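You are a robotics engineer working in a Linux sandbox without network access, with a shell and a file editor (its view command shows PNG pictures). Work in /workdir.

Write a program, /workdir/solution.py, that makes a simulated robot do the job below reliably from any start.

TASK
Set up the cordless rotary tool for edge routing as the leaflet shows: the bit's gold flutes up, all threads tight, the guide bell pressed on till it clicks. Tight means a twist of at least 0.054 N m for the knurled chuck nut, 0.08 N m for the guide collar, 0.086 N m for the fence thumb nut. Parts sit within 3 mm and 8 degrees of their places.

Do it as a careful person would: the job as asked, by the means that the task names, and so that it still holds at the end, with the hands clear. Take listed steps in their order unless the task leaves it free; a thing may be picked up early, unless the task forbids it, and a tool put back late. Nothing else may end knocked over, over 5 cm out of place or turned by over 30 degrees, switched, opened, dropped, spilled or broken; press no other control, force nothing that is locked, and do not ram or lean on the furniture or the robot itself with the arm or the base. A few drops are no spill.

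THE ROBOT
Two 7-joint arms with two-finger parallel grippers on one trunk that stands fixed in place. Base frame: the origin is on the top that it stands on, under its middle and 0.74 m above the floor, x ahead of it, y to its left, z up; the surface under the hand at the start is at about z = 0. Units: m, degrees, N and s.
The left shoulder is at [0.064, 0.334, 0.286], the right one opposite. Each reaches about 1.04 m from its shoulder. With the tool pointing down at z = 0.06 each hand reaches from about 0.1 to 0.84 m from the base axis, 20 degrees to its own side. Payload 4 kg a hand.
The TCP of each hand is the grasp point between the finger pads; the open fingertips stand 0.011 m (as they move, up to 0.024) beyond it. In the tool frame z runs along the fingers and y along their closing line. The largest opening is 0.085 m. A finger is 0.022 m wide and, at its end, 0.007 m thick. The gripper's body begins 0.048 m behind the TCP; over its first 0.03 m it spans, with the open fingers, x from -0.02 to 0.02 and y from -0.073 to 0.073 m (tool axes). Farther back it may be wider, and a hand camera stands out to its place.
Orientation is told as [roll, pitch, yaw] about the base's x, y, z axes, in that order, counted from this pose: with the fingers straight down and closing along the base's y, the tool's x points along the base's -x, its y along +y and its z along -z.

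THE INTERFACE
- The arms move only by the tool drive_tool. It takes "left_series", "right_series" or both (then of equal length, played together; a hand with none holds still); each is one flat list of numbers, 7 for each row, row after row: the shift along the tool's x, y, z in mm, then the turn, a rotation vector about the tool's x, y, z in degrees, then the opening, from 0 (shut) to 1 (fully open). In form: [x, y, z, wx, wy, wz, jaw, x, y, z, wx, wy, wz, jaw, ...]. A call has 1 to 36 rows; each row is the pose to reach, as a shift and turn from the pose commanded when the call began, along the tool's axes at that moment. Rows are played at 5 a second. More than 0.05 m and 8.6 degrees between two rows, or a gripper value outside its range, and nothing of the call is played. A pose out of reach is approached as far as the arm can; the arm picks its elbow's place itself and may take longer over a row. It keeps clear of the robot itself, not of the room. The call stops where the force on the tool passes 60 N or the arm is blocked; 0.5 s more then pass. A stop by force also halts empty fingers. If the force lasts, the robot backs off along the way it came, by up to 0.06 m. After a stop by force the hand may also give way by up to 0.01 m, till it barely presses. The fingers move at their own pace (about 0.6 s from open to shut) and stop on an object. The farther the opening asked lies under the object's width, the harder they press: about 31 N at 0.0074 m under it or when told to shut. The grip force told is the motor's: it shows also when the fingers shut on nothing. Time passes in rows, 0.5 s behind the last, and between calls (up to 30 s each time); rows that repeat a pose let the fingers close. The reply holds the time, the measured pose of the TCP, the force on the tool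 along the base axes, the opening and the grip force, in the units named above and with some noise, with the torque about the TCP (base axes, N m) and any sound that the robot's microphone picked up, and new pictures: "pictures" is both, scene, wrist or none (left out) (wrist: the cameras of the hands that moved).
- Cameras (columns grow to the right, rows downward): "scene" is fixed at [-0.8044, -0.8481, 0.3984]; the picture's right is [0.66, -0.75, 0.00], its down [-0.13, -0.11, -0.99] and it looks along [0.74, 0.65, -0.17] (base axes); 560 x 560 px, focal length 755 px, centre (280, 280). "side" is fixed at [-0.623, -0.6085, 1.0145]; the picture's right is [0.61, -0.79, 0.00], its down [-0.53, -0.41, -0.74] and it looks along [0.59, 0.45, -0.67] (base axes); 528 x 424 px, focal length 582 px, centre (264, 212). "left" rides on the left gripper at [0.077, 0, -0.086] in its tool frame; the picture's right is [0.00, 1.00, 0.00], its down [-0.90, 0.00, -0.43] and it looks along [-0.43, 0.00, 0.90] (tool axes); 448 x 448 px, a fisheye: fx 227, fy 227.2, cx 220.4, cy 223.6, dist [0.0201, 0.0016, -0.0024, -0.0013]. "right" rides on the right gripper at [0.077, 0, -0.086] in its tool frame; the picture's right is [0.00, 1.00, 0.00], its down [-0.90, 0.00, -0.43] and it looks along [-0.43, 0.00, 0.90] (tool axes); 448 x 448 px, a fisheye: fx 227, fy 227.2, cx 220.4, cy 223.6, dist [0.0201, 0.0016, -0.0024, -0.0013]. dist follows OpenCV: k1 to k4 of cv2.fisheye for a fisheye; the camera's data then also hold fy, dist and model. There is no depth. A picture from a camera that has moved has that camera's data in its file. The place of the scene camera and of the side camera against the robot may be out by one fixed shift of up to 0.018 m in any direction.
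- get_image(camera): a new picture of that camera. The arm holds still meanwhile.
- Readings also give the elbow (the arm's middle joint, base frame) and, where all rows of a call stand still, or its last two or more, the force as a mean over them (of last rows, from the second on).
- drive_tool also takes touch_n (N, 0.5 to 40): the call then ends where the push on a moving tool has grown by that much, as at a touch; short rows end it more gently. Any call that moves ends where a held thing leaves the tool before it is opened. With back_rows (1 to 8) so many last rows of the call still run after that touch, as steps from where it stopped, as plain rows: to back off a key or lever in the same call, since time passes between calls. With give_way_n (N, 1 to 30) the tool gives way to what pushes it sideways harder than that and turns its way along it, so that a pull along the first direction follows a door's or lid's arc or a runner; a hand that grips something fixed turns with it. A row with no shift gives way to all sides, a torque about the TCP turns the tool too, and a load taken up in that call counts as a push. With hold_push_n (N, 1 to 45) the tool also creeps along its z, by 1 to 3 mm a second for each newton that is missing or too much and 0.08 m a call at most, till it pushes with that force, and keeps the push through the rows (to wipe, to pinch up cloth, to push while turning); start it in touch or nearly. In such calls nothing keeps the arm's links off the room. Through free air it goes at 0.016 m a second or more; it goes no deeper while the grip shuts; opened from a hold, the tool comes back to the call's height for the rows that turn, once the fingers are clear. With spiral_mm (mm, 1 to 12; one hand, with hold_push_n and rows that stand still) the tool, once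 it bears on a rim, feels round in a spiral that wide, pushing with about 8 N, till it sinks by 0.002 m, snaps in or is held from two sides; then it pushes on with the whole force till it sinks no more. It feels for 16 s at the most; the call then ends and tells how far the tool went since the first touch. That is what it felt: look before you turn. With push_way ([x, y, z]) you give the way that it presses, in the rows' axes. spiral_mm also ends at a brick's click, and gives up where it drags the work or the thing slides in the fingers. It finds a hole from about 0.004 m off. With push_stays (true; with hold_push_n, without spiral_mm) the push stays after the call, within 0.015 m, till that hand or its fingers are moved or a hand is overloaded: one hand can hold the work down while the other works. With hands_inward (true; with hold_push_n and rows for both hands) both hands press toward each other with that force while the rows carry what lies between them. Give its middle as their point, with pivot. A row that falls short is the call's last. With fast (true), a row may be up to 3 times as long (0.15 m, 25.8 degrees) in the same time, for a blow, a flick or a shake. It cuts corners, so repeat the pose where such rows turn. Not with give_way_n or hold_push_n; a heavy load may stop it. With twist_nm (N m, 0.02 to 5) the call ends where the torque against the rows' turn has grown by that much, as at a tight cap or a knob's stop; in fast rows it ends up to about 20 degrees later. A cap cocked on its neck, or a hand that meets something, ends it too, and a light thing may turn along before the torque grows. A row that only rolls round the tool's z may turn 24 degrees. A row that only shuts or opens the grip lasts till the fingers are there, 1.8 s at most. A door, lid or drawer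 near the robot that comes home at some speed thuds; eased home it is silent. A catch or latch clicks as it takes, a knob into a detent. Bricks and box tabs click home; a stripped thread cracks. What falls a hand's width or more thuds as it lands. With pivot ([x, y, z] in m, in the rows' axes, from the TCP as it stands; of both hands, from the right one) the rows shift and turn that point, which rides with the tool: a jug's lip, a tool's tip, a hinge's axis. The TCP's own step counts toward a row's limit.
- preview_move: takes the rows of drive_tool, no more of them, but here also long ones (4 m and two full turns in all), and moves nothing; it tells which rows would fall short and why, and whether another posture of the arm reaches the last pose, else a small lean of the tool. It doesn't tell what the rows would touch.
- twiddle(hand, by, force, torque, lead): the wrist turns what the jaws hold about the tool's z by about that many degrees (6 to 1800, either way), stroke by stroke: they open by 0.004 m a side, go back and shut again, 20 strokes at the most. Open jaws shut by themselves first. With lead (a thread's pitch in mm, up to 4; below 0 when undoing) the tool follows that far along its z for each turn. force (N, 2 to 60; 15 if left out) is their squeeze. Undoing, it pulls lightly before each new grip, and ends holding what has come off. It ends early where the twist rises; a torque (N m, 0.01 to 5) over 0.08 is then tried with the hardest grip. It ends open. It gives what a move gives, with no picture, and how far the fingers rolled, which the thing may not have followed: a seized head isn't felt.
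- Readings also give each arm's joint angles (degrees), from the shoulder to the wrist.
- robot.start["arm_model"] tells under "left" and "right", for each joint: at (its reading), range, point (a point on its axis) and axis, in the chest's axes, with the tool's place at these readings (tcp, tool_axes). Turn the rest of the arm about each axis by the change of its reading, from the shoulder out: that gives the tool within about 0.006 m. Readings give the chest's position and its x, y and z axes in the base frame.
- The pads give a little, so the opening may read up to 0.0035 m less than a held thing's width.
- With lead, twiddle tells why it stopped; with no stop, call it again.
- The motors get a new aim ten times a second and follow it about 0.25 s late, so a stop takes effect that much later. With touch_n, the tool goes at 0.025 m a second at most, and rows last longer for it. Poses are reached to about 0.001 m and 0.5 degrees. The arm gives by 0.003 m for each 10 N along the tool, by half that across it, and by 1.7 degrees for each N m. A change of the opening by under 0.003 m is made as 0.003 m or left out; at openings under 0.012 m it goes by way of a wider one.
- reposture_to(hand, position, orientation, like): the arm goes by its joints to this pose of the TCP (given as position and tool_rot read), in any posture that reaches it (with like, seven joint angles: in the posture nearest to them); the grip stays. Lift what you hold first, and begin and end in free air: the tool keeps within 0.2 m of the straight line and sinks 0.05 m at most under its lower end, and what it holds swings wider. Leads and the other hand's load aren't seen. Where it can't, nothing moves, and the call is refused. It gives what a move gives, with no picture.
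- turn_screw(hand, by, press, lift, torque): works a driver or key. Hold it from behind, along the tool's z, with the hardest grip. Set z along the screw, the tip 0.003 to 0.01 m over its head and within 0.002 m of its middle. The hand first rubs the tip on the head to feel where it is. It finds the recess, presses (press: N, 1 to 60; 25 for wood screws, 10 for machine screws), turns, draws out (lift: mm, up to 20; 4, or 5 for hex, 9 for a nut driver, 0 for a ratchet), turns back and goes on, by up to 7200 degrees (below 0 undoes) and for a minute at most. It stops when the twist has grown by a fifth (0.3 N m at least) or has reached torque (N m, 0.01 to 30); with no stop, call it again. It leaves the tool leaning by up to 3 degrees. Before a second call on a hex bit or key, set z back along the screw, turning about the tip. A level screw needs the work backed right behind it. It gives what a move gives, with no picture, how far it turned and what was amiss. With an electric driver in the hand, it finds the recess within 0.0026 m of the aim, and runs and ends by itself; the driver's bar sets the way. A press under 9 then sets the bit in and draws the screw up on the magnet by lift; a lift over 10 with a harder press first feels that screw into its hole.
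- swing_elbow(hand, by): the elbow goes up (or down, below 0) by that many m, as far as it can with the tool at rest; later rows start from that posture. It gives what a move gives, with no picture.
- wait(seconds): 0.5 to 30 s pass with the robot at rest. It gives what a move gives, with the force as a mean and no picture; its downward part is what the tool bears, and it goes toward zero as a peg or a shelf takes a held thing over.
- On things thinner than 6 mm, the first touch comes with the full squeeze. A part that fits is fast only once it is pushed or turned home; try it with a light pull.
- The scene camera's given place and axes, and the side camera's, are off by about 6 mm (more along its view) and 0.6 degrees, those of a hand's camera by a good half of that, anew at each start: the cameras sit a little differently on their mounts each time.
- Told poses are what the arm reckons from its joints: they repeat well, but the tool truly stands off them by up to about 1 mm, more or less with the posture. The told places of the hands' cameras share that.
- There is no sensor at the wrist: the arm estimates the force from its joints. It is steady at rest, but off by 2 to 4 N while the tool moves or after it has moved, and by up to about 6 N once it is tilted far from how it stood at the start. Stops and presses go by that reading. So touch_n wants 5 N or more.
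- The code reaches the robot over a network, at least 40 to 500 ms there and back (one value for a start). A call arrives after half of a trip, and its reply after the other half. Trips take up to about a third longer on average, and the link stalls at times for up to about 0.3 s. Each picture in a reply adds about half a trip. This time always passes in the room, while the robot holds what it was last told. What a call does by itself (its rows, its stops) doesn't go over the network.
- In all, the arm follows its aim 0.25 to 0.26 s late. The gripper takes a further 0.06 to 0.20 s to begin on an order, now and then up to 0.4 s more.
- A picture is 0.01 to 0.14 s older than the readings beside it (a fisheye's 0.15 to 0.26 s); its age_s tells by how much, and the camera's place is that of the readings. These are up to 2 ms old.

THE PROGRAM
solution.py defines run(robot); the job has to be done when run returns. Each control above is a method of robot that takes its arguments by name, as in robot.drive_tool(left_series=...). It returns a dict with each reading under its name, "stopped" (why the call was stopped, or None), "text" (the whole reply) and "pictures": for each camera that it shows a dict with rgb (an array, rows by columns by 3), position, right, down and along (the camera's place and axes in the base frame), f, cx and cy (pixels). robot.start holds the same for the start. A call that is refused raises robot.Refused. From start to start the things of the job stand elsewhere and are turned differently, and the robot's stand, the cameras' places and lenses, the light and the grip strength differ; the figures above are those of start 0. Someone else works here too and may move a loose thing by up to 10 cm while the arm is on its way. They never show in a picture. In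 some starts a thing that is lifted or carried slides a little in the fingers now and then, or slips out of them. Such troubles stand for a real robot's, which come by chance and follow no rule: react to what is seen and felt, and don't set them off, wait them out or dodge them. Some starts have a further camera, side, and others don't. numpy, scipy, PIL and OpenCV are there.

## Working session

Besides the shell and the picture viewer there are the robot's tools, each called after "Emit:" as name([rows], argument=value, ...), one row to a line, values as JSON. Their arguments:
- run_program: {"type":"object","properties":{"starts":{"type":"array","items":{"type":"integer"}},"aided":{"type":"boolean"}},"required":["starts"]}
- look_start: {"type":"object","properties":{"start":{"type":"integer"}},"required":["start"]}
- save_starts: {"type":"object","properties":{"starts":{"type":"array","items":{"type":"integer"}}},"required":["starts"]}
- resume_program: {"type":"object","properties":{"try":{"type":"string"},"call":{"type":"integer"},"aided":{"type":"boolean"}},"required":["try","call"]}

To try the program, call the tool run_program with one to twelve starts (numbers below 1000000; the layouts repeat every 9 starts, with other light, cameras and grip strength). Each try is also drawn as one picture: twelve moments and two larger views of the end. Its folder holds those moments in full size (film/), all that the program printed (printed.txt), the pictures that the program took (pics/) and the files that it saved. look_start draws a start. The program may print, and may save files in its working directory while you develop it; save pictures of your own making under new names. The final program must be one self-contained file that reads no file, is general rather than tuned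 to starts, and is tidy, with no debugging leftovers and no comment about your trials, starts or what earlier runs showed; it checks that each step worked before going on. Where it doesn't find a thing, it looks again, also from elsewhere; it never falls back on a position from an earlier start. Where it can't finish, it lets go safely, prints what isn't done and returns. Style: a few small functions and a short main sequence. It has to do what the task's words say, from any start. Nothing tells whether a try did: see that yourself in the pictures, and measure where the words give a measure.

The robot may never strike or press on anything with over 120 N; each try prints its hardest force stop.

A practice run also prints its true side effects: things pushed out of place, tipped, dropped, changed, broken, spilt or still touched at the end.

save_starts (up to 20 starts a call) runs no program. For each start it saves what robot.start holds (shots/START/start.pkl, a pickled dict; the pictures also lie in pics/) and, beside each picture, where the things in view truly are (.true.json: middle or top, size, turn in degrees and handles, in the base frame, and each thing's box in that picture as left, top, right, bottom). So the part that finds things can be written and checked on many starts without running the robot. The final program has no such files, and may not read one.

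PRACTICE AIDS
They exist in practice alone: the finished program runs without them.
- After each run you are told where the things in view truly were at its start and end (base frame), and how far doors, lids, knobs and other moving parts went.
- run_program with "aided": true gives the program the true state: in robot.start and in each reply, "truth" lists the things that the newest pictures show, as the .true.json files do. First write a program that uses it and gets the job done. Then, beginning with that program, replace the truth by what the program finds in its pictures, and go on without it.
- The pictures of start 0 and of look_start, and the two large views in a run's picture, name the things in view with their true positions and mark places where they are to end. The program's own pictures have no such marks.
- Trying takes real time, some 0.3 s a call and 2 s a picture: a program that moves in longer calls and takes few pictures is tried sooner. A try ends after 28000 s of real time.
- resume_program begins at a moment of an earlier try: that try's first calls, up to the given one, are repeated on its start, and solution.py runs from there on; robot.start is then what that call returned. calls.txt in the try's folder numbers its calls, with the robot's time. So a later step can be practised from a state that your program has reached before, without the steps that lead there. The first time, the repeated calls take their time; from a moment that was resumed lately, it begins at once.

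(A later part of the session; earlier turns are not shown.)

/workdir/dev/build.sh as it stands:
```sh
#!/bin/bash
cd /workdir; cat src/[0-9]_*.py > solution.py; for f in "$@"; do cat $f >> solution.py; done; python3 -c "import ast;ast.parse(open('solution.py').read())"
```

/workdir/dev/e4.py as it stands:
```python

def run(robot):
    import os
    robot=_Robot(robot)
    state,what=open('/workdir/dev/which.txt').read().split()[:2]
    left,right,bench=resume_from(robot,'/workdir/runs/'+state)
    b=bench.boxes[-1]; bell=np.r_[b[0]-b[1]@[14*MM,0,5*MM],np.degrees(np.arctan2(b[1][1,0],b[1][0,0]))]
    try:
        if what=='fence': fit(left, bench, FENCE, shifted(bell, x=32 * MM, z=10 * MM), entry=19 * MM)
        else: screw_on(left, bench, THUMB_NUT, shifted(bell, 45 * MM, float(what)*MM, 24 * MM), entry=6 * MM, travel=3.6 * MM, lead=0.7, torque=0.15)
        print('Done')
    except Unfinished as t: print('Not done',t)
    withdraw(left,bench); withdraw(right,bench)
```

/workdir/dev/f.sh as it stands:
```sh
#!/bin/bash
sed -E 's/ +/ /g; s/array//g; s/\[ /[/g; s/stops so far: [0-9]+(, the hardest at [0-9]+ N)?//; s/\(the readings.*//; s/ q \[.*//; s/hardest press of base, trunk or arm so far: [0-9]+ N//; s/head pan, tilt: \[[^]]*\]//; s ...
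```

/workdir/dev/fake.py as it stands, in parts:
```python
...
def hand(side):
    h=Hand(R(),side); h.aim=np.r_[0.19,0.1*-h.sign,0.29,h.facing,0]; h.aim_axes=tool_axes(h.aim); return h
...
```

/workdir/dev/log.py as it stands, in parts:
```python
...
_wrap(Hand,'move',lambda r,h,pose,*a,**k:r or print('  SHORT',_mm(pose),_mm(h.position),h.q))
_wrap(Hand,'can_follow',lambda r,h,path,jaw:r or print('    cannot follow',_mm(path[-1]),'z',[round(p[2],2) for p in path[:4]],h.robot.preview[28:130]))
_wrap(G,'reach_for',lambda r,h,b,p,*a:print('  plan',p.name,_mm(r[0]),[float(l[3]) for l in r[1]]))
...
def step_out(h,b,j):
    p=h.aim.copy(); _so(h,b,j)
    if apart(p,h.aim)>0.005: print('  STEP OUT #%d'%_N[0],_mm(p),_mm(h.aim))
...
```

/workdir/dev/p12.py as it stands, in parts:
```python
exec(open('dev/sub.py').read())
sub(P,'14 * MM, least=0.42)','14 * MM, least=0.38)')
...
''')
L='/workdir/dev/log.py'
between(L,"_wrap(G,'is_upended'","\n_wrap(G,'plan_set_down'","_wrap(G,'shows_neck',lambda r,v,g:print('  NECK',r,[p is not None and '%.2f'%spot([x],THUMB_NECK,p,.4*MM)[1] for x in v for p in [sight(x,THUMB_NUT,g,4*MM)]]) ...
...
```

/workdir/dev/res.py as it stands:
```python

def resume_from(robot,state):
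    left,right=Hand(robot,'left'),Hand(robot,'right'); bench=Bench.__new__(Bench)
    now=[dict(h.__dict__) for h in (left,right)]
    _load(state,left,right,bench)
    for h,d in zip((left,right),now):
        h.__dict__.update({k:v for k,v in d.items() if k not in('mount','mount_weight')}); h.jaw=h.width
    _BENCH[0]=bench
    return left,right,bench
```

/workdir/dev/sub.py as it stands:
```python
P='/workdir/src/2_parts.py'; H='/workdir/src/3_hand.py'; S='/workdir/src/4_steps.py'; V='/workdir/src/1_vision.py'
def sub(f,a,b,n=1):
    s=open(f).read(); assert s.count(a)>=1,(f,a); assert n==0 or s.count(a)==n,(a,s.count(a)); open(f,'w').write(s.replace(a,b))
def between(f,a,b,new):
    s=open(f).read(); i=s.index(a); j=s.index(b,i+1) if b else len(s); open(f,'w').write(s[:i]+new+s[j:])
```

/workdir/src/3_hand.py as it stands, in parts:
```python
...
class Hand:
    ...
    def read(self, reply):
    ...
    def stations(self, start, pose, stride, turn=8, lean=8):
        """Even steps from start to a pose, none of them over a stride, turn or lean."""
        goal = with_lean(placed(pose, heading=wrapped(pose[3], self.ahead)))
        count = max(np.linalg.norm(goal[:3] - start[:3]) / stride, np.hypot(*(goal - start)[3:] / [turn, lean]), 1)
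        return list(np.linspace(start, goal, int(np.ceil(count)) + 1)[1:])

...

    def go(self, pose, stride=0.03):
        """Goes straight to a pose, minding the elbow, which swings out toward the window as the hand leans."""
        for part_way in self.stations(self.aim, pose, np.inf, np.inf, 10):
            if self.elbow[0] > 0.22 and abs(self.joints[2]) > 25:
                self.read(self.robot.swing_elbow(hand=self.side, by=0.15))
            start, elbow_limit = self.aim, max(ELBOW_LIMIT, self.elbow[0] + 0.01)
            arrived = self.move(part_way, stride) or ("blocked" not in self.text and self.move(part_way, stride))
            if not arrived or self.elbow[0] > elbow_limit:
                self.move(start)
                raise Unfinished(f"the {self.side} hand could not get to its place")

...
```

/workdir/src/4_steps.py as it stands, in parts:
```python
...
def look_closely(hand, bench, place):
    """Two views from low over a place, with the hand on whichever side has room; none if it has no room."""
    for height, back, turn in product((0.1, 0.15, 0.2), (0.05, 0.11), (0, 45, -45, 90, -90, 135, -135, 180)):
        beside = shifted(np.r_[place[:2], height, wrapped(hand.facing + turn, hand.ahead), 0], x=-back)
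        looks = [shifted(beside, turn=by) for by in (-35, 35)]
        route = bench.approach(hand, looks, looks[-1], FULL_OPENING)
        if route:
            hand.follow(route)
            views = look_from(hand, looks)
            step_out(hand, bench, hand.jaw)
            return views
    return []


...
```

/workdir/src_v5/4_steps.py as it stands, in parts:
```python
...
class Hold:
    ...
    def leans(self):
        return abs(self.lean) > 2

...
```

Emit:
resume_program(try="runs/074_start83", call=490)

```text
start 83: the program ran to its end; ended at 1260 s after 127 calls; force stops 0; side effects: none; picture: runs/077_start83/film.png
truly, at the start (base frame, m): collet middle [0.155, 0.08, 0.023], turned -90.0 degrees; fluted trimming bit middle [0.155, 0.13, 0.041], turned -90.0 degrees; edge fence middle [0.26, -0.335, 0.009], turned -70.0 degrees; knurled chuck nut middle [0.153, 0.166, 0.023], turned -100.0 degrees; guide collar middle [0.029, 0.106, 0.017], turned -91.0 degrees; guide bell middle [0.272, -0.203, 0.036], turned -94.0 degrees; fence thumb nut middle [0.129, -0.213, 0.007], turned -98.0 degrees; fence thumb nut middle [-0.029, -0.251, 0.007], turned -72.0 degrees; edge guide leaflet middle [0.301, 0.15, 0.133], turned -93.0 degrees; sander leaflet middle [0.339, -0.65, 0.133], turned -90.0 degrees; scrap tray middle [0.115, -0.52, 0.015], turned -90.0 degrees; cordless rotary tool middle [0.125, -0.05, 0.087], turned -90.0 degrees
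truly, at the end (base frame, m): edge fence middle [0.124, -0.082, 0.215], turned -91.0 degrees; knurled chuck nut middle [0.125, -0.05, 0.169], turned -11.0 degrees; guide collar middle [0.125, -0.05, 0.158], turned -31.0 degrees; guide bell middle [0.125, -0.064, 0.189], turned -91.0 degrees; fence thumb nut middle [0.129, -0.213, 0.007], turned -98.0 degrees; fence thumb nut middle [0.144, -0.095, 0.223], turned -68.0 degrees; cordless rotary tool middle [0.125, -0.05, 0.087], turned -90.0 degrees; edge guide leaflet middle [0.301, 0.15, 0.133], turned -93.0 degrees; new rubber drum middle [0.145, -0.91, 0.03], turned -90.0 degrees; sander leaflet middle [0.339, -0.65, 0.133], turned -90.0 degrees
Done
```

```bash
cd /workdir && cat runs/076_start90/log.txt | sed 's/np.float64//g' | cut -c1-220 | head -34; echo; cat runs/077_start83/log.txt | sed 's/np.float64//g' | dev/f.sh 170 | grep -v SCORE | head -30
```

```text
    cannot follow [  90. -130.  290.  -90.    0.] z [(0.29), (0.29), (0.29), (0.29)] 
    spot #12 fence 2 [-57.43   3.05  10.   -96.  ] 0.39
    spot #20 fence 2 [ 313.32 -388.56   10.   -114.  ] 0.94
    cannot follow [ 315.4  -383.89   23.03   66.     15.  ] z [(0.29), (0.29), (0.29), (0.12)] row 8, 9, 10, 11, 12, 13, 14, 15, 16, 17 (row 8: joint 6, 7 at its end (1 is at the shoulder); short b
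    cannot follow [ 315.4  -383.89   23.03   66.     15.  ] z [(0.29), (0.29), (0.29), (0.12)] row 8, 9, 10, 11, 12, 13, 14, 15, 16, 17 (row 8: joint 6, 7 at its end (1 is at the shoulder); short b
    cannot follow [ 315.4  -383.89   23.03   66.     15.  ] z [(0.29), (0.29), (0.12), (0.09)] row 8, 9, 10, 11, 12, 13, 14, 15, 16 (row 8: joint 6, 7 at its end (1 is at the shoulder); short by 0.
    cannot follow [ 315.4  -383.89   23.03   66.     15.  ] z [(0.29), (0.29), (0.29), (0.12)] row 8, 9, 10, 11, 12, 13, 14, 15, 16, 17 (row 8: joint 6, 7 at its end (1 is at the shoulder); short b
    cannot follow [ 315.4  -383.89   23.03   66.     15.  ] z [(0.29), (0.29), (0.29), (0.12)] row 8, 9, 10, 11, 12, 13, 14, 15, 16, 17 (row 8: joint 6, 7 at its end (1 is at the shoulder); short b
    cannot follow [ 315.4  -383.89   23.03   66.     15.  ] z [(0.29), (0.29), (0.12), (0.09)] row 8, 9, 10, 11, 12, 13, 14, 15, 16 (row 8: joint 6, 7 at its end (1 is at the shoulder); short by 0.
Trying again: the fence is where the hand cannot get at it.
    spot #37 fence 2 [-58.44   3.66  10.   -96.  ] 0.38
    spot #45 fence 2 [ 313.06 -388.38   10.   -117.  ] 0.92
    cannot follow [ 315.38 -383.83   23.03   63.     15.  ] z [(0.29), (0.29), (0.29), (0.12)] row 8, 9, 10, 11, 12, 13, 14, 15, 16, 17 (row 8: joint 6, 7 at its end (1 is at the shoulder); short b
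    cannot follow [ 315.38 -383.83   23.03   63.     15.  ] z [(0.29), (0.29), (0.29), (0.12)] row 8, 9, 10, 11, 12, 13, 14, 15, 16, 17 (row 8: joint 6, 7 at its end (1 is at the shoulder); short b
    cannot follow [ 315.38 -383.83   23.03   63.     15.  ] z [(0.29), (0.29), (0.12), (0.09)] row 8, 9, 10, 11, 12, 13, 14, 15, 16 (row 8: joint 6, 7 at its end (1 is at the shoulder); short by 0.
Trying again: the fence is where the hand cannot get at it.
    spot #59 fence 2 [ 313.24 -388.17   10.   -114.  ] 0.94
    cannot follow [ 315.32 -383.49   23.03   66.     15.  ] z [(0.29), (0.29), (0.29), (0.12)] row 8, 9, 10, 11, 12, 13, 14, 15, 16, 17 (row 8: joint 6, 7 at its end (1 is at the shoulder); short b
    cannot follow [ 315.32 -383.49   23.03   66.     15.  ] z [(0.29), (0.29), (0.29), (0.12)] row 8, 9, 10, 11, 12, 13, 14, 15, 16, 17 (row 8: joint 6, 7 at its end (1 is at the shoulder); short b
    cannot follow [ 315.32 -383.49   23.03   66.     15.  ] z [(0.29), (0.29), (0.12), (0.09)] row 8, 9, 10, 11, 12, 13, 14, 15, 16 (row 8: joint 6, 7 at its end (1 is at the shoulder); short by 0.
    cannot follow [ 315.32 -383.49   23.03   66.     15.  ] z [(0.29), (0.29), (0.29), (0.12)] row 8, 9, 10, 11, 12, 13, 14, 15, 16, 17 (row 8: joint 6, 7 at its end (1 is at the shoulder); short b
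    cannot follow [ 315.32 -383.49   23.03   66.     15.  ] z [(0.29), (0.29), (0.29), (0.12)] row 8, 9, 10, 11, 12, 13, 14, 15, 16, 17 (row 8: joint 6, 7 at its end (1 is at the shoulder); short b
    cannot follow [ 315.32 -383.49   23.03   66.     15.  ] z [(0.29), (0.29), (0.12), (0.09)] row 8, 9, 10, 11, 12, 13, 14, 15, 16 (row 8: joint 6, 7 at its end (1 is at the shoulder); short by 0.
Trying again: the fence is where the hand cannot get at it.
    spot #76 fence 2 [ 312.9  -388.76   10.   -114.  ] 0.94
    cannot follow [ 314.98 -384.09   23.03   66.     15.  ] z [(0.29), (0.29), (0.29), (0.12)] row 8, 9, 10, 11, 12, 13, 14, 15, 16, 17 (row 8: joint 6, 7 at its end (1 is at the shoulder); short b
    cannot follow [ 314.98 -384.09   23.03   66.     15.  ] z [(0.29), (0.29), (0.29), (0.12)] row 8, 9, 10, 11, 12, 13, 14, 15, 16, 17 (row 8: joint 6, 7 at its end (1 is at the shoulder); short b
    cannot follow [ 314.98 -384.09   23.03   66.     15.  ] z [(0.29), (0.29), (0.12), (0.09)] row 8, 9, 10, 11, 12, 13, 14, 15, 16 (row 8: joint 6, 7 at its end (1 is at the shoulder); short by 0.
    cannot follow [ 314.98 -384.09   23.03   66.     15.  ] z [(0.29), (0.29), (0.29), (0.12)] row 8, 9, 10, 11, 12, 13, 14, 15, 16, 17 (row 8: joint 6, 7 at its end (1 is at the shoulder); short b
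    cannot follow [ 314.98 -384.09   23.03   66.     15.  ] z [(0.29), (0.29), (0.29), (0.12)] row 8, 9, 10, 11, 12, 13, 14, 15, 16, 17 (row 8: joint 6, 7 at its end (1 is at the shoulder); short b
    cannot follow [ 314.98 -384.09   23.03   66.     15.  ] z [(0.29), (0.29), (0.12), (0.09)] row 8, 9, 10, 11, 12, 13, 14, 15, 16 (row 8: joint 6, 7 at its end (1 is at the shoulder); short by 0.
Trying again: the fence is where the hand cannot get at it.
    spot #93 fence 2 [ 314.59 -388.12   10.   -117.  ] 0.97
  plan fence [ 316.91 -383.56   23.03   63.     15.  ] [63.0]

 spot #11 thumb nut 2 [-30.91 -253.4 14 -90 ] 0.94
 plan thumb nut [-29.59 -248.46 28.53 -105 -15 ] [-105.0]
 NECK False ['0.23']
 ease [-28.2 -246.99 28.53 -105 -15 ] [-28 -245.9 29.2]
 settle #39 [-28.2 -246.99 28.53 -105 -15 ] miss [-0.1 -0.31 0.07]
 shut 0.0155 [-28.3 -247.4 28.7] [0.2, 1.3, 0.3]
 hold thumb nut 0.0 [0.75 0 15.41] lean -15.0
 free place #44 [-28.31 -187.37 28.69 -105 -15 ]
 ease [-28.31 -187.37 24.69 -105 -15 ] [-28 -186.7 28.7]
 spot #63 thumb nut 2 [-30.39 -192.32 14 -90 ] 0.95
 plan thumb nut [-30.39 -192.32 26.5 -105 0 ] [-140.0, -70.0]
 NECK False ['0.19', '0.16']
 ease [-29.16 -190.98 26.47 -105 0 ] [-27.6 -191.9 25.7]
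 settle #84 [-29.16 -190.98 26.47 -105 0 ] miss [-0.14 -0.02 -0.97]
 shut 0.0155 [-29.3 -191.1 25.4] [1.3, 0.8, 0.5]
 hold thumb nut 0.0 [-0.13 0 11.43] lean 0.0
 settle #99 [144.91 -96.21 255.8 -90 0 ] miss [0.29 -0.19 -0.5 ]
 ease [144.47 -95.82 241.8 -90 0 ] [144.9 -97.1 245.9]
 lower [0.4, 2.2, 0.9] top [144.94 -96.95 234.47 -90 ]
 ! #106 t=1110 l [145.1 -95.4 244.8] [0.6, 0.8, -1.2] w 0.0235 fingers rolled: 720.0 | strokes: 5

 ! #111 t=1172 l [145.3 -95.6 242.7] [0.1, 1.0, -1.5] w 0.0235 fingers rolled: 720.0 | strokes: 5

 ! #113 t=1230 l [144.7 -96.3 243 ] [2.3, 0.5, -1.4] w 0.0229 fingers rolled: 700.0 | strokes: 6 | stopped: the twist at the wrist rose to the torque asked for

 ! #115 t=1243 l [144.5 -96.4 243.1] [0.6, 1.0, -1.4] w 0.0229 fingers rolled: 8.0 | strokes: 2 | stopped: the twist at the wrist rose to the torque asked for

Done
```

```bash
cd /workdir && python3 - <<'E'
exec(open('dev/sub.py').read())
sub(H,'''    def go(self, pose, stride=0.03):
        """Goes straight to a pose, minding the elbow, which swings out toward the window as the hand leans."""
        for part_way in self.stations(self.aim, pose, np.inf, np.inf, 10):
            if self.elbow[0] > 0.22 and abs(self.joints[2]) > 25:
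                self.read(self.robot.swing_elbow(hand=self.side, by=0.15))
''','''    def mind_elbow(self):
        """Raises the elbow if it has swung out toward the window, as it does when the hand leans or turns."""
        if self.elbow[0] > 0.22 and abs(self.joints[2]) > 25:
            self.read(self.robot.swing_elbow(hand=self.side, by=0.15))

    def go(self, pose, stride=0.03):
        """Goes straight to a pose, minding the elbow."""
        for part_way in self.stations(self.aim, pose, np.inf, np.inf, 10):
            self.mind_elbow()
''')
sub(S,'''    step_out(hand, bench, hand.jaw)
    for margin, grips in''','''    step_out(hand, bench, hand.jaw)
    hand.mind_elbow()
    for margin, grips in''')
sub('dev/log.py',"h.robot.preview[28:130])","h.robot.preview[28:130],np.round(h.q).astype(int))")
sub('dev/log.py',"[round(p[2],2) for p in path[:4]]","np.array([p[2] for p in path[:4]])")
E
echo "074_start90/s417.state fence" > dev/which.txt; dev/build.sh dev/log.py dev/res.py dev/e4.py; awk 'length>120' src/*
```

```text
(no output)
```

Emit:
resume_program(try="runs/074_start90", call=438)

```text
start 90: the program ran to its end; ended at 1220 s after 188 calls; force stops 0; side effects: none; picture: runs/078_start90/film.png
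truly, at the start (base frame, m): collet middle [0.155, 0.08, 0.023], turned -90.0 degrees; fluted trimming bit middle [0.155, 0.13, 0.041], turned -90.0 degrees; edge fence middle [0.3, -0.306, 0.009], turned -117.0 degrees; knurled chuck nut middle [0.166, 0.168, 0.023], turned -90.0 degrees; guide collar middle [0.065, 0.132, 0.017], turned -57.0 degrees; guide bell middle [0.162, -0.203, 0.036], turned -87.0 degrees; fence thumb nut middle [0.037, -0.115, 0.007], turned -107.0 degrees; fence thumb nut middle [0.08, -0.208, 0.007], turned -65.0 degrees; edge guide leaflet middle [0.311, 0.076, 0.133], turned -97.0 degrees; cordless rotary tool middle [0.125, -0.05, 0.087], turned -90.0 degrees; sander leaflet middle [0.339, -0.65, 0.133], turned -90.0 degrees
truly, at the end (base frame, m): edge fence middle [0.126, -0.082, 0.215], turned -90.0 degrees; guide collar middle [0.125, -0.05, 0.158], turned -27.0 degrees; guide bell middle [0.125, -0.064, 0.189], turned -90.0 degrees; fence thumb nut middle [0.037, -0.115, 0.007], turned -107.0 degrees; fence thumb nut middle [0.08, -0.208, 0.007], turned -65.0 degrees; cordless rotary tool middle [0.125, -0.05, 0.087], turned -90.0 degrees; edge guide leaflet middle [0.311, 0.076, 0.133], turned -97.0 degrees; new rubber drum middle [0.145, -0.91, 0.03], turned -90.0 degrees; sander leaflet middle [0.339, -0.65, 0.133], turned -90.0 degrees
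Done
```

```bash
cd /workdir && cut -c1-230 runs/078_start90/log.txt | head -24
```

```text
    cannot follow [  90. -130.  290.  -90.    0.] z [0.29 0.29 0.29 0.29]  [ 67  63 -10  36   9  81  10]
    spot #12 fence 2 [-57.43   3.05  10.   -96.  ] 0.39
    spot #20 fence 2 [ 313.58 -388.81   10.   -117.  ] 0.94
    cannot follow [ 315.9  -384.25   23.03   63.     15.  ] z [0.29 0.29 0.29 0.12] row 8, 9, 10, 11, 12, 13, 14, 15, 16, 17 (row 8: joint 6, 7 at its end (1 is at the shoulder); short b [ 64  39 -30  58  18  87  81]
    cannot follow [ 315.9  -384.25   23.03   63.     15.  ] z [0.29 0.29 0.29 0.12] row 8, 9, 10, 11, 12, 13, 14, 15, 16, 17 (row 8: joint 6, 7 at its end (1 is at the shoulder); short b [ 64  39 -30  58  18  87  81]
    cannot follow [ 315.9  -384.25   23.03   63.     15.  ] z [0.29 0.29 0.12 0.09] row 8, 9, 10, 11, 12, 13, 14, 15, 16 (row 8: joint 6, 7 at its end (1 is at the shoulder); short by 0. [ 64  39 -30  58  18  87  81]
Trying again: the fence is where the hand cannot get at it.
    spot #34 fence 2 [-57.66   2.93  10.   -93.  ] 0.38
    spot #42 fence 2 [ 312.88 -388.82   10.   -114.  ] 0.94
    cannot follow [ 314.96 -384.15   23.03   66.     15.  ] z [0.29 0.29 0.29 0.12] row 8, 9, 10, 11, 12, 13, 14, 15, 16, 17 (row 8: joint 6, 7 at its end (1 is at the shoulder); short b [ 65  39 -29  58  18  87  81]
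    cannot follow [ 314.96 -384.15   23.03   66.     15.  ] z [0.29 0.29 0.29 0.12] row 8, 9, 10, 11, 12, 13, 14, 15, 16, 17 (row 8: joint 6, 7 at its end (1 is at the shoulder); short b [ 65  39 -29  58  18  87  81]
    cannot follow [ 314.96 -384.15   23.03   66.     15.  ] z [0.29 0.29 0.12 0.09] row 8, 9, 10, 11, 12, 13, 14, 15, 16 (row 8: joint 6, 7 at its end (1 is at the shoulder); short by 0. [ 65  39 -29  58  18  87  81]
    cannot follow [ 314.96 -384.15   23.03   66.     15.  ] z [0.29 0.29 0.29 0.12] row 8, 9, 10, 11, 12, 13, 14, 15, 16, 17 (row 8: joint 6, 7 at its end (1 is at the shoulder); short b [ 65  39 -29  58  18  87  81]
    cannot follow [ 314.96 -384.15   23.03   66.     15.  ] z [0.29 0.29 0.29 0.12] row 8, 9, 10, 11, 12, 13, 14, 15, 16, 17 (row 8: joint 6, 7 at its end (1 is at the shoulder); short b [ 65  39 -29  58  18  87  81]
    cannot follow [ 314.96 -384.15   23.03   66.     15.  ] z [0.29 0.29 0.12 0.09] row 8, 9, 10, 11, 12, 13, 14, 15, 16 (row 8: joint 6, 7 at its end (1 is at the shoulder); short by 0. [ 65  39 -29  58  18  87  81]
Trying again: the fence is where the hand cannot get at it.
    spot #59 fence 2 [ 313.35 -389.14   10.   -117.  ] 0.94
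    cannot follow [ 315.67 -384.59   23.03   63.     15.  ] z [0.29 0.29 0.29 0.12] row 8, 9, 10, 11, 12, 13, 14, 15, 16, 17 (row 8: joint 6, 7 at its end (1 is at the shoulder); short b [ 65  39 -28  58  17  87  82]
    cannot follow [ 315.67 -384.59   23.03   63.     15.  ] z [0.29 0.29 0.29 0.12] row 8, 9, 10, 11, 12, 13, 14, 15, 16, 17 (row 8: joint 6, 7 at its end (1 is at the shoulder); short b [ 65  39 -28  58  17  87  82]
    cannot follow [ 315.67 -384.59   23.03   63.     15.  ] z [0.29 0.29 0.12 0.09] row 8, 9, 10, 11, 12, 13, 14, 15, 16 (row 8: joint 6, 7 at its end (1 is at the shoulder); short by 0. [ 65  39 -28  58  17  87  82]
Trying again: the fence is where the hand cannot get at it.
    spot #73 fence 2 [ 312.84 -388.63   10.   -114.  ] 0.94
    cannot follow [ 314.92 -383.96   23.03   66.     15.  ] z [0.29 0.29 0.29 0.12] row 8, 9, 10, 11, 12, 13, 14, 15, 16, 17 (row 8: joint 6, 7 at its end (1 is at the shoulder); short b [ 65  39 -29  58  18  87  81]
    cannot follow [ 314.92 -383.96   23.03   66.     15.  ] z [0.29 0.29 0.29 0.12] row 8, 9, 10, 11, 12, 13, 14, 15, 16, 17 (row 8: joint 6, 7 at its end (1 is at the shoulder); short b [ 65  39 -29  58  18  87  81]
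```

```bash
cd /workdir && cp -r src src_v10 && dev/build.sh dev/log.py
```

```text
(no output)
```

Emit:
run_program(starts=[93,94,95,96,97,98,99,100,101,102,103,104])

```text
start 93: the program ran to its end; ended at 1462 s after 711 calls; force stops 0; side effects: none; picture: runs/079_start93/film.png
truly, at the start (base frame, m): collet middle [0.155, 0.08, 0.023], turned -90.0 degrees; fluted trimming bit middle [0.155, 0.13, 0.041], turned -90.0 degrees; edge fence middle [0.266, -0.3, 0.009], turned -76.0 degrees; knurled chuck nut middle [0.161, 0.157, 0.023], turned -94.0 degrees; guide collar middle [0.064, 0.118, 0.017], turned -86.0 degrees; guide bell middle [0.132, -0.179, 0.036], turned -94.0 degrees; fence thumb nut middle [0.058, -0.206, 0.007], turned -110.0 degrees; fence thumb nut middle [-0.011, -0.187, 0.007], turned -78.0 degrees; edge guide leaflet middle [0.295, 0.155, 0.133], turned -91.0 degrees; cordless rotary tool middle [0.125, -0.05, 0.087], turned -90.0 degrees; sander leaflet middle [0.339, -0.65, 0.133], turned -90.0 degrees; scrap tray middle [0.115, -0.52, 0.015], turned -90.0 degrees
truly, at the end (base frame, m): edge fence middle [0.125, -0.082, 0.215], turned -89.0 degrees; knurled chuck nut middle [0.125, -0.05, 0.169], turned -32.0 degrees; guide collar middle [0.125, -0.05, 0.158], turned -24.0 degrees; guide bell middle [0.125, -0.063, 0.189], turned -90.0 degrees; fence thumb nut middle [0.105, -0.095, 0.223], turned 4.0 degrees; fence thumb nut middle [0.145, -0.095, 0.223], turned -97.0 degrees; cordless rotary tool middle [0.125, -0.05, 0.087], turned -89.0 degrees; edge guide leaflet middle [0.295, 0.155, 0.133], turned -91.0 degrees; new rubber drum middle [0.145, -0.91, 0.03], turned -90.0 degrees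; sander leaflet middle [0.339, -0.65, 0.133], turned -90.0 degrees
Done: the tool is set up for edge routing.

start 94: the program ran to its end; ended at 406 s after 343 calls; force stops 0; side effects: none; picture: runs/079_start94/film.png
truly, at the start (base frame, m): fluted trimming bit middle [0.155, 0.18, 0.041], turned -90.0 degrees; edge fence middle [0.256, -0.209, 0.009], turned -95.0 degrees; knurled chuck nut middle [0.141, 0.235, 0.023], turned -90.0 degrees; guide collar middle [0.034, 0.123, 0.017], turned -96.0 degrees; guide bell middle [0.15, -0.155, 0.036], turned -111.0 degrees; fence thumb nut middle [0.008, -0.13, 0.007], turned -103.0 degrees; fence thumb nut middle [0.014, -0.088, 0.007], turned -81.0 degrees; edge guide leaflet middle [0.333, 0.119, 0.133], turned -91.0 degrees; cordless rotary tool middle [0.125, 0.0, 0.087], turned -90.0 degrees
truly, at the end (base frame, m): collet middle [0.125, 0.0, 0.165], turned -17.0 degrees; fluted trimming bit middle [0.063, 0.008, 0.002], turned -36.0 degrees; edge fence middle [0.256, -0.209, 0.009], turned -95.0 degrees; knurled chuck nut middle [0.141, 0.235, 0.023], turned -90.0 degrees; guide collar middle [0.034, 0.123, 0.017], turned -96.0 degrees; guide bell middle [0.136, -0.188, 0.026], turned -113.0 degrees; fence thumb nut middle [0.008, -0.13, 0.007], turned -103.0 degrees; fence thumb nut middle [0.014, -0.088, 0.007], turned -81.0 degrees; cordless rotary tool middle [0.125, 0.0, 0.087], turned -90.0 degrees; edge guide leaflet middle [0.333, 0.119, 0.133], turned -91.0 degrees; blue t-shirt middle [0.064, 0.617, 0.032], its own corners (two of the hem, then the upper outer ends) [[0.059, 0.696, 0.001], [0.068, 0.624, 0.001], [-0.034, 0.567, 0.001], [0.141, 0.672, 0.001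]], the middle of its top edge [0.042, 0.533, 0.005], 20% lying open
Not done: bit, and the steps after it (the right hand could not get to its place).

start 95: the program ran to its end; ended at 1358 s after 654 calls; force stops 0; side effects: none; picture: runs/079_start95/film.png
truly, at the start (base frame, m): collet middle [0.155, 0.08, 0.023], turned -90.0 degrees; fluted trimming bit middle [0.155, 0.13, 0.041], turned -90.0 degrees; edge fence middle [0.228, -0.331, 0.009], turned -72.0 degrees; knurled chuck nut middle [0.165, 0.177, 0.023], turned -88.0 degrees; guide collar middle [0.087, 0.149, 0.017], turned -114.0 degrees; guide bell middle [0.211, -0.179, 0.036], turned -99.0 degrees; fence thumb nut middle [0.012, -0.135, 0.007], turned -110.0 degrees; fence thumb nut middle [0.05, -0.111, 0.007], turned -95.0 degrees; edge guide leaflet middle [0.307, 0.139, 0.133], turned -85.0 degrees; sander leaflet middle [0.339, -0.65, 0.133], turned -90.0 degrees; cordless rotary tool middle [0.125, -0.05, 0.087], turned -90.0 degrees
truly, at the end (base frame, m): edge fence middle [0.124, -0.081, 0.215], turned -92.0 degrees; knurled chuck nut middle [0.125, -0.05, 0.169], turned -73.0 degrees; guide collar middle [0.125, -0.05, 0.158], turned -114.0 degrees; guide bell middle [0.124, -0.064, 0.189], turned -92.0 degrees; fence thumb nut middle [0.144, -0.096, 0.223], turned -119.0 degrees; fence thumb nut middle [0.104, -0.095, 0.223], turned -134.0 degrees; cordless rotary tool middle [0.125, -0.05, 0.087], turned -90.0 degrees; worn sanding sleeve middle [0.125, -0.74, 0.117], turned -90.0 degrees; edge guide leaflet middle [0.307, 0.139, 0.133], turned -85.0 degrees; new rubber drum middle [0.145, -0.91, 0.03], turned -90.0 degrees; sander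 leaflet middle [0.339, -0.65, 0.133], turned -90.0 degrees
Done: the tool is set up for edge routing.

start 96: the program ran to its end; ended at 1689 s after 839 calls; force stops 0; side effects: none; picture: runs/079_start96/film.png
truly, at the start (base frame, m): collet middle [0.155, 0.08, 0.023], turned -90.0 degrees; fluted trimming bit middle [0.155, 0.13, 0.041], turned -90.0 degrees; edge fence middle [0.16, -0.338, 0.009], turned -104.0 degrees; knurled chuck nut middle [0.164, 0.19, 0.023], turned -85.0 degrees; guide collar middle [0.01, 0.093, 0.017], turned -103.0 degrees; guide bell middle [0.227, -0.228, 0.036], turned -114.0 degrees; fence thumb nut middle [0.088, -0.151, 0.007], turned -123.0 degrees; fence thumb nut middle [-0.045, -0.201, 0.007], turned -107.0 degrees; edge guide leaflet middle [0.311, 0.096, 0.133], turned -87.0 degrees; sander leaflet middle [0.339, -0.65, 0.133], turned -90.0 degrees; cordless rotary tool middle [0.125, -0.05, 0.087], turned -90.0 degrees; worn sanding sleeve middle [0.125, -0.74, 0.117], turned -90.0 degrees; scrap tray middle [0.115, -0.52, 0.015], turned -90.0 degrees
truly, at the end (base frame, m): edge fence middle [0.125, -0.082, 0.215], turned -89.0 degrees; knurled chuck nut middle [0.125, -0.05, 0.169], turned -128.0 degrees; guide collar middle [0.125, -0.05, 0.158], turned 18.0 degrees; guide bell middle [0.125, -0.064, 0.189], turned -89.0 degrees; fence thumb nut middle [0.105, -0.095, 0.223], turned -143.0 degrees; fence thumb nut middle [0.145, -0.095, 0.223], turned -138.0 degrees; cordless rotary tool middle [0.125, -0.05, 0.087], turned -90.0 degrees; worn sanding sleeve middle [0.125, -0.74, 0.117], turned -90.0 degrees; edge guide leaflet middle [0.311, 0.096, 0.133], turned -87.0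 degrees; new rubber drum middle [0.145, -0.91, 0.03], turned -90.0 degrees; sander leaflet middle [0.339, -0.65, 0.133], turned -90.0 degrees
Done: the tool is set up for edge routing.

start 97: the program ran to its end; ended at 1441 s after 747 calls; force stops 0; side effects: none; picture: runs/079_start97/film.png
truly, at the start (base frame, m): collet middle [0.155, 0.08, 0.023], turned -90.0 degrees; fluted trimming bit middle [0.155, 0.13, 0.041], turned -90.0 degrees; edge fence middle [0.29, -0.298, 0.009], turned -112.0 degrees; knurled chuck nut middle [0.164, 0.167, 0.023], turned -89.0 degrees; guide collar middle [0.091, 0.151, 0.017], turned -86.0 degrees; guide bell middle [0.173, -0.202, 0.036], turned -92.0 degrees; fence thumb nut middle [0.058, -0.183, 0.007], turned -91.0 degrees; fence thumb nut middle [0.024, -0.252, 0.007], turned -70.0 degrees; edge guide leaflet middle [0.313, 0.086, 0.133], turned -82.0 degrees; sander leaflet middle [0.339, -0.65, 0.133], turned -90.0 degrees; cordless rotary tool middle [0.125, -0.05, 0.087], turned -90.0 degrees; scrap tray middle [0.115, -0.52, 0.015], turned -90.0 degrees
truly, at the end (base frame, m): edge fence middle [0.125, -0.082, 0.215], turned -88.0 degrees; knurled chuck nut middle [0.125, -0.05, 0.169], turned -43.0 degrees; guide collar middle [0.125, -0.05, 0.158], turned -99.0 degrees; guide bell middle [0.125, -0.063, 0.189], turned -89.0 degrees; fence thumb nut middle [0.105, -0.095, 0.223], turned -43.0 degrees; fence thumb nut middle [0.145, -0.095, 0.223], turned -25.0 degrees; cordless rotary tool middle [0.125, -0.05, 0.087], turned -89.0 degrees; worn sanding sleeve middle [0.125, -0.74, 0.117], turned -90.0 degrees; edge guide leaflet middle [0.313, 0.086, 0.133], turned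 -82.0 degrees; new rubber drum middle [0.145, -0.91, 0.03], turned -90.0 degrees; sander leaflet middle [0.339, -0.65, 0.133], turned -90.0 degrees
Done: the tool is set up for edge routing.

start 98: the program ran to its end; ended at 1272 s after 751 calls; force stops 0; side effects: none; picture: runs/079_start98/film.png
truly, at the start (base frame, m): collet middle [0.155, 0.08, 0.023], turned -90.0 degrees; fluted trimming bit middle [0.155, 0.13, 0.041], turned -90.0 degrees; edge fence middle [0.28, -0.203, 0.009], turned -76.0 degrees; knurled chuck nut middle [0.148, 0.156, 0.023], turned -91.0 degrees; guide collar middle [0.055, 0.103, 0.017], turned -70.0 degrees; guide bell middle [0.178, -0.221, 0.036], turned -92.0 degrees; fence thumb nut middle [0.093, -0.186, 0.007], turned -108.0 degrees; fence thumb nut middle [-0.025, -0.122, 0.007], turned -112.0 degrees; edge guide leaflet middle [0.303, 0.159, 0.133], turned -96.0 degrees; cordless rotary tool middle [0.125, -0.05, 0.087], turned -90.0 degrees
truly, at the end (base frame, m): edge fence middle [0.125, -0.083, 0.215], turned -90.0 degrees; knurled chuck nut middle [0.125, -0.05, 0.169], turned 28.0 degrees; guide collar middle [0.125, -0.05, 0.158], turned -11.0 degrees; guide bell middle [0.125, -0.064, 0.189], turned -90.0 degrees; fence thumb nut middle [0.105, -0.095, 0.227], turned 52.0 degrees; fence thumb nut middle [0.145, -0.095, 0.223], turned -126.0 degrees; cordless rotary tool middle [0.125, -0.05, 0.087], turned -89.0 degrees; edge guide leaflet middle [0.303, 0.159, 0.133], turned -96.0 degrees; new rubber drum middle [0.145, -0.91, 0.03], turned -90.0 degrees; sander leaflet middle [0.339, -0.65, 0.133], turned -90.0 degrees
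Not done: second thumb nut, and the steps after it (the left hand could not get to its place).

start 99: the program ran to its end; ended at 1412 s after 610 calls; force stops 0; side effects: none; picture: runs/079_start99/film.png
truly, at the start (base frame, m): collet middle [0.155, 0.08, 0.023], turned -90.0 degrees; fluted trimming bit middle [0.155, 0.13, 0.041], turned -90.0 degrees; edge fence middle [0.3, -0.306, 0.009], turned -117.0 degrees; knurled chuck nut middle [0.166, 0.168, 0.023], turned -90.0 degrees; guide collar middle [0.065, 0.132, 0.017], turned -57.0 degrees; guide bell middle [0.162, -0.203, 0.036], turned -87.0 degrees; fence thumb nut middle [0.037, -0.115, 0.007], turned -107.0 degrees; fence thumb nut middle [0.08, -0.208, 0.007], turned -65.0 degrees; edge guide leaflet middle [0.311, 0.076, 0.133], turned -97.0 degrees; cordless rotary tool middle [0.125, -0.05, 0.087], turned -90.0 degrees; sander leaflet middle [0.339, -0.65, 0.133], turned -90.0 degrees; scrap tray middle [0.115, -0.52, 0.015], turned -90.0 degrees
truly, at the end (base frame, m): edge fence middle [0.127, -0.082, 0.215], turned -86.0 degrees; knurled chuck nut middle [0.125, -0.05, 0.169], turned -43.0 degrees; guide collar middle [0.125, -0.05, 0.158], turned -70.0 degrees; guide bell middle [0.126, -0.064, 0.189], turned -86.0 degrees; fence thumb nut middle [0.108, -0.096, 0.223], turned -95.0 degrees; fence thumb nut middle [0.148, -0.094, 0.223], turned 158.0 degrees; cordless rotary tool middle [0.125, -0.05, 0.087], turned -89.0 degrees; edge guide leaflet middle [0.311, 0.076, 0.133], turned -97.0 degrees; new rubber drum middle [0.145, -0.91, 0.03], turned -90.0 degrees; sander leaflet middle [0.339, -0.65, 0.133], turned -90.0 degrees
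Done: the tool is set up for edge routing.

start 100: the program ran to its end; ended at 1428 s after 661 calls; force stops 0; side effects: none; picture: runs/079_start100/film.png
truly, at the start (base frame, m): collet middle [0.155, 0.08, 0.023], turned -90.0 degrees; fluted trimming bit middle [0.155, 0.13, 0.041], turned -90.0 degrees; edge fence middle [0.268, -0.243, 0.009], turned -59.0 degrees; knurled chuck nut middle [0.163, 0.188, 0.023], turned -95.0 degrees; guide collar middle [0.079, 0.12, 0.017], turned -119.0 degrees; guide bell middle [0.17, -0.224, 0.036], turned -68.0 degrees; fence thumb nut middle [0.081, -0.196, 0.007], turned -103.0 degrees; fence thumb nut middle [0.027, -0.14, 0.007], turned -103.0 degrees; edge guide leaflet middle [0.341, 0.105, 0.133], turned -88.0 degrees; cordless rotary tool middle [0.125, -0.05, 0.087], turned -90.0 degrees; sander leaflet middle [0.339, -0.65, 0.133], turned -90.0 degrees; scrap tray middle [0.115, -0.52, 0.015], turned -90.0 degrees
truly, at the end (base frame, m): edge fence middle [0.125, -0.082, 0.215], turned -89.0 degrees; knurled chuck nut middle [0.125, -0.05, 0.169], turned -140.0 degrees; guide collar middle [0.125, -0.05, 0.158], turned -146.0 degrees; guide bell middle [0.125, -0.064, 0.189], turned -89.0 degrees; fence thumb nut middle [0.146, -0.095, 0.223], turned 176.0 degrees; fence thumb nut middle [0.106, -0.096, 0.223], turned -111.0 degrees; cordless rotary tool middle [0.125, -0.05, 0.087], turned -89.0 degrees; worn sanding sleeve middle [0.125, -0.74, 0.117], turned -90.0 degrees; edge guide leaflet middle [0.341, 0.105, 0.133], turned -88.0 degrees; new rubber drum middle [0.145, -0.91, 0.03], turned -90.0 degrees; sander leaflet middle [0.339, -0.65, 0.133], turned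 -90.0 degrees
Done: the tool is set up for edge routing.

start 101: the program ran to its end; ended at 1503 s after 775 calls; force stops 0; side effects: none; picture: runs/079_start101/film.png
truly, at the start (base frame, m): collet middle [0.155, 0.08, 0.023], turned -90.0 degrees; fluted trimming bit middle [0.155, 0.13, 0.041], turned -90.0 degrees; edge fence middle [0.26, -0.335, 0.009], turned -70.0 degrees; knurled chuck nut middle [0.153, 0.165, 0.023], turned -100.0 degrees; guide collar middle [0.029, 0.106, 0.017], turned -91.0 degrees; guide bell middle [0.272, -0.203, 0.036], turned -94.0 degrees; fence thumb nut middle [0.129, -0.213, 0.007], turned -98.0 degrees; fence thumb nut middle [-0.03, -0.251, 0.007], turned -72.0 degrees; edge guide leaflet middle [0.301, 0.15, 0.133], turned -93.0 degrees; sander leaflet middle [0.339, -0.65, 0.133], turned -90.0 degrees; cordless rotary tool middle [0.125, -0.05, 0.087], turned -90.0 degrees
truly, at the end (base frame, m): edge fence middle [0.126, -0.082, 0.215], turned -90.0 degrees; guide collar middle [0.125, -0.05, 0.158], turned -30.0 degrees; guide bell middle [0.125, -0.064, 0.189], turned -89.0 degrees; fence thumb nut middle [0.106, -0.095, 0.223], turned 176.0 degrees; fence thumb nut middle [0.146, -0.095, 0.223], turned -63.0 degrees; cordless rotary tool middle [0.125, -0.05, 0.087], turned -89.0 degrees; worn sanding sleeve middle [0.125, -0.74, 0.117], turned -90.0 degrees; edge guide leaflet middle [0.301, 0.15, 0.133], turned -93.0 degrees; new rubber drum middle [0.145, -0.91, 0.03], turned -90.0 degrees; sander leaflet middle [0.339, -0.65, 0.133], turned -90.0 degrees
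Done: the tool is set up for edge routing.

start 102: the program ran to its end; ended at 1345 s after 667 calls; force stops 0; side effects: none; picture: runs/079_start102/film.png
truly, at the start (base frame, m): collet middle [0.155, 0.08, 0.023], turned -90.0 degrees; fluted trimming bit middle [0.155, 0.13, 0.041], turned -90.0 degrees; edge fence middle [0.266, -0.3, 0.009], turned -76.0 degrees; knurled chuck nut middle [0.161, 0.157, 0.023], turned -94.0 degrees; guide collar middle [0.064, 0.118, 0.017], turned -86.0 degrees; guide bell middle [0.132, -0.179, 0.036], turned -94.0 degrees; fence thumb nut middle [0.058, -0.206, 0.007], turned -110.0 degrees; fence thumb nut middle [-0.011, -0.187, 0.007], turned -78.0 degrees; edge guide leaflet middle [0.295, 0.155, 0.133], turned -91.0 degrees; cordless rotary tool middle [0.125, -0.05, 0.087], turned -90.0 degrees; sander leaflet middle [0.339, -0.65, 0.133], turned -90.0 degrees; scrap tray middle [0.115, -0.52, 0.015], turned -90.0 degrees
truly, at the end (base frame, m): fluted trimming bit middle [0.125, -0.05, 0.183], turned -90.0 degrees; edge fence middle [0.124, -0.082, 0.215], turned -91.0 degrees; knurled chuck nut middle [0.125, -0.05, 0.169], turned -30.0 degrees; guide collar middle [0.125, -0.05, 0.158], turned -24.0 degrees; guide bell middle [0.125, -0.063, 0.189], turned -91.0 degrees; fence thumb nut middle [0.144, -0.095, 0.223], turned 15.0 degrees; fence thumb nut middle [0.104, -0.095, 0.223], turned -62.0 degrees; cordless rotary tool middle [0.125, -0.05, 0.087], turned -89.0 degrees; worn sanding sleeve middle [0.125, -0.74, 0.117], turned -90.0 degrees; edge guide leaflet middle [0.295, 0.155, 0.133], turned -91.0 degrees; new rubber drum middle [0.145, -0.91, 0.03], turned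 -90.0 degrees; sander leaflet middle [0.339, -0.65, 0.133], turned -90.0 degrees
Done: the tool is set up for edge routing.

start 103: the program ran to its end; ended at 1566 s after 889 calls; force stops 0; side effects: none; picture: runs/079_start103/film.png
truly, at the start (base frame, m): collet middle [0.155, 0.13, 0.023], turned -90.0 degrees; fluted trimming bit middle [0.155, 0.18, 0.041], turned -90.0 degrees; edge fence middle [0.256, -0.209, 0.009], turned -95.0 degrees; knurled chuck nut middle [0.141, 0.235, 0.023], turned -90.0 degrees; guide collar middle [0.034, 0.123, 0.017], turned -96.0 degrees; guide bell middle [0.15, -0.155, 0.036], turned -111.0 degrees; fence thumb nut middle [0.008, -0.13, 0.007], turned -103.0 degrees; fence thumb nut middle [0.014, -0.088, 0.007], turned -81.0 degrees; edge guide leaflet middle [0.333, 0.119, 0.133], turned -91.0 degrees; cordless rotary tool middle [0.125, 0.0, 0.087], turned -90.0 degrees
truly, at the end (base frame, m): edge fence middle [0.125, -0.031, 0.215], turned -90.0 degrees; knurled chuck nut middle [0.125, 0.001, 0.169], turned -135.0 degrees; guide collar middle [0.125, 0.001, 0.158], turned -52.0 degrees; guide bell middle [0.125, -0.013, 0.189], turned -90.0 degrees; fence thumb nut middle [0.145, -0.044, 0.223], turned -136.0 degrees; fence thumb nut middle [0.105, -0.045, 0.223], turned -42.0 degrees; cordless rotary tool middle [0.125, 0.001, 0.087], turned -90.0 degrees; worn sanding sleeve middle [0.125, -0.69, 0.117], turned -90.0 degrees; edge guide leaflet middle [0.333, 0.119, 0.133], turned -91.0 degrees; new rubber drum middle [0.145, -0.86, 0.03], turned -90.0 degrees
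Done: the tool is set up for edge routing.

start 104: the program ran to its end; ended at 1614 s after 661 calls; force stops 0; side effects: none; picture: runs/079_start104/film.png
truly, at the start (base frame, m): collet middle [0.155, 0.08, 0.023], turned -90.0 degrees; fluted trimming bit middle [0.155, 0.13, 0.041], turned -90.0 degrees; edge fence middle [0.228, -0.331, 0.009], turned -72.0 degrees; knurled chuck nut middle [0.165, 0.177, 0.023], turned -88.0 degrees; guide collar middle [0.087, 0.149, 0.017], turned -114.0 degrees; guide bell middle [0.211, -0.179, 0.036], turned -99.0 degrees; fence thumb nut middle [0.012, -0.135, 0.007], turned -110.0 degrees; fence thumb nut middle [0.05, -0.111, 0.007], turned -95.0 degrees; edge guide leaflet middle [0.307, 0.139, 0.133], turned -85.0 degrees; sander leaflet middle [0.339, -0.65, 0.133], turned -90.0 degrees; scrap tray middle [0.115, -0.52, 0.015], turned -90.0 degrees; cordless rotary tool middle [0.125, -0.05, 0.087], turned -90.0 degrees
truly, at the end (base frame, m): edge fence middle [0.126, -0.082, 0.215], turned -88.0 degrees; knurled chuck nut middle [0.125, -0.05, 0.169], turned -71.0 degrees; guide collar middle [0.125, -0.05, 0.158], turned -112.0 degrees; guide bell middle [0.125, -0.064, 0.189], turned -88.0 degrees; fence thumb nut middle [0.146, -0.095, 0.223], turned -114.0 degrees; fence thumb nut middle [0.106, -0.096, 0.223], turned -121.0 degrees; cordless rotary tool middle [0.125, -0.05, 0.087], turned -89.0 degrees; edge guide leaflet middle [0.307, 0.139, 0.133], turned -85.0 degrees; new rubber drum middle [0.145, -0.91, 0.03], turned -90.0 degrees; sander leaflet middle [0.339, -0.65, 0.133], turned -90.0 degrees
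Done: the tool is set up for edge routing.
```

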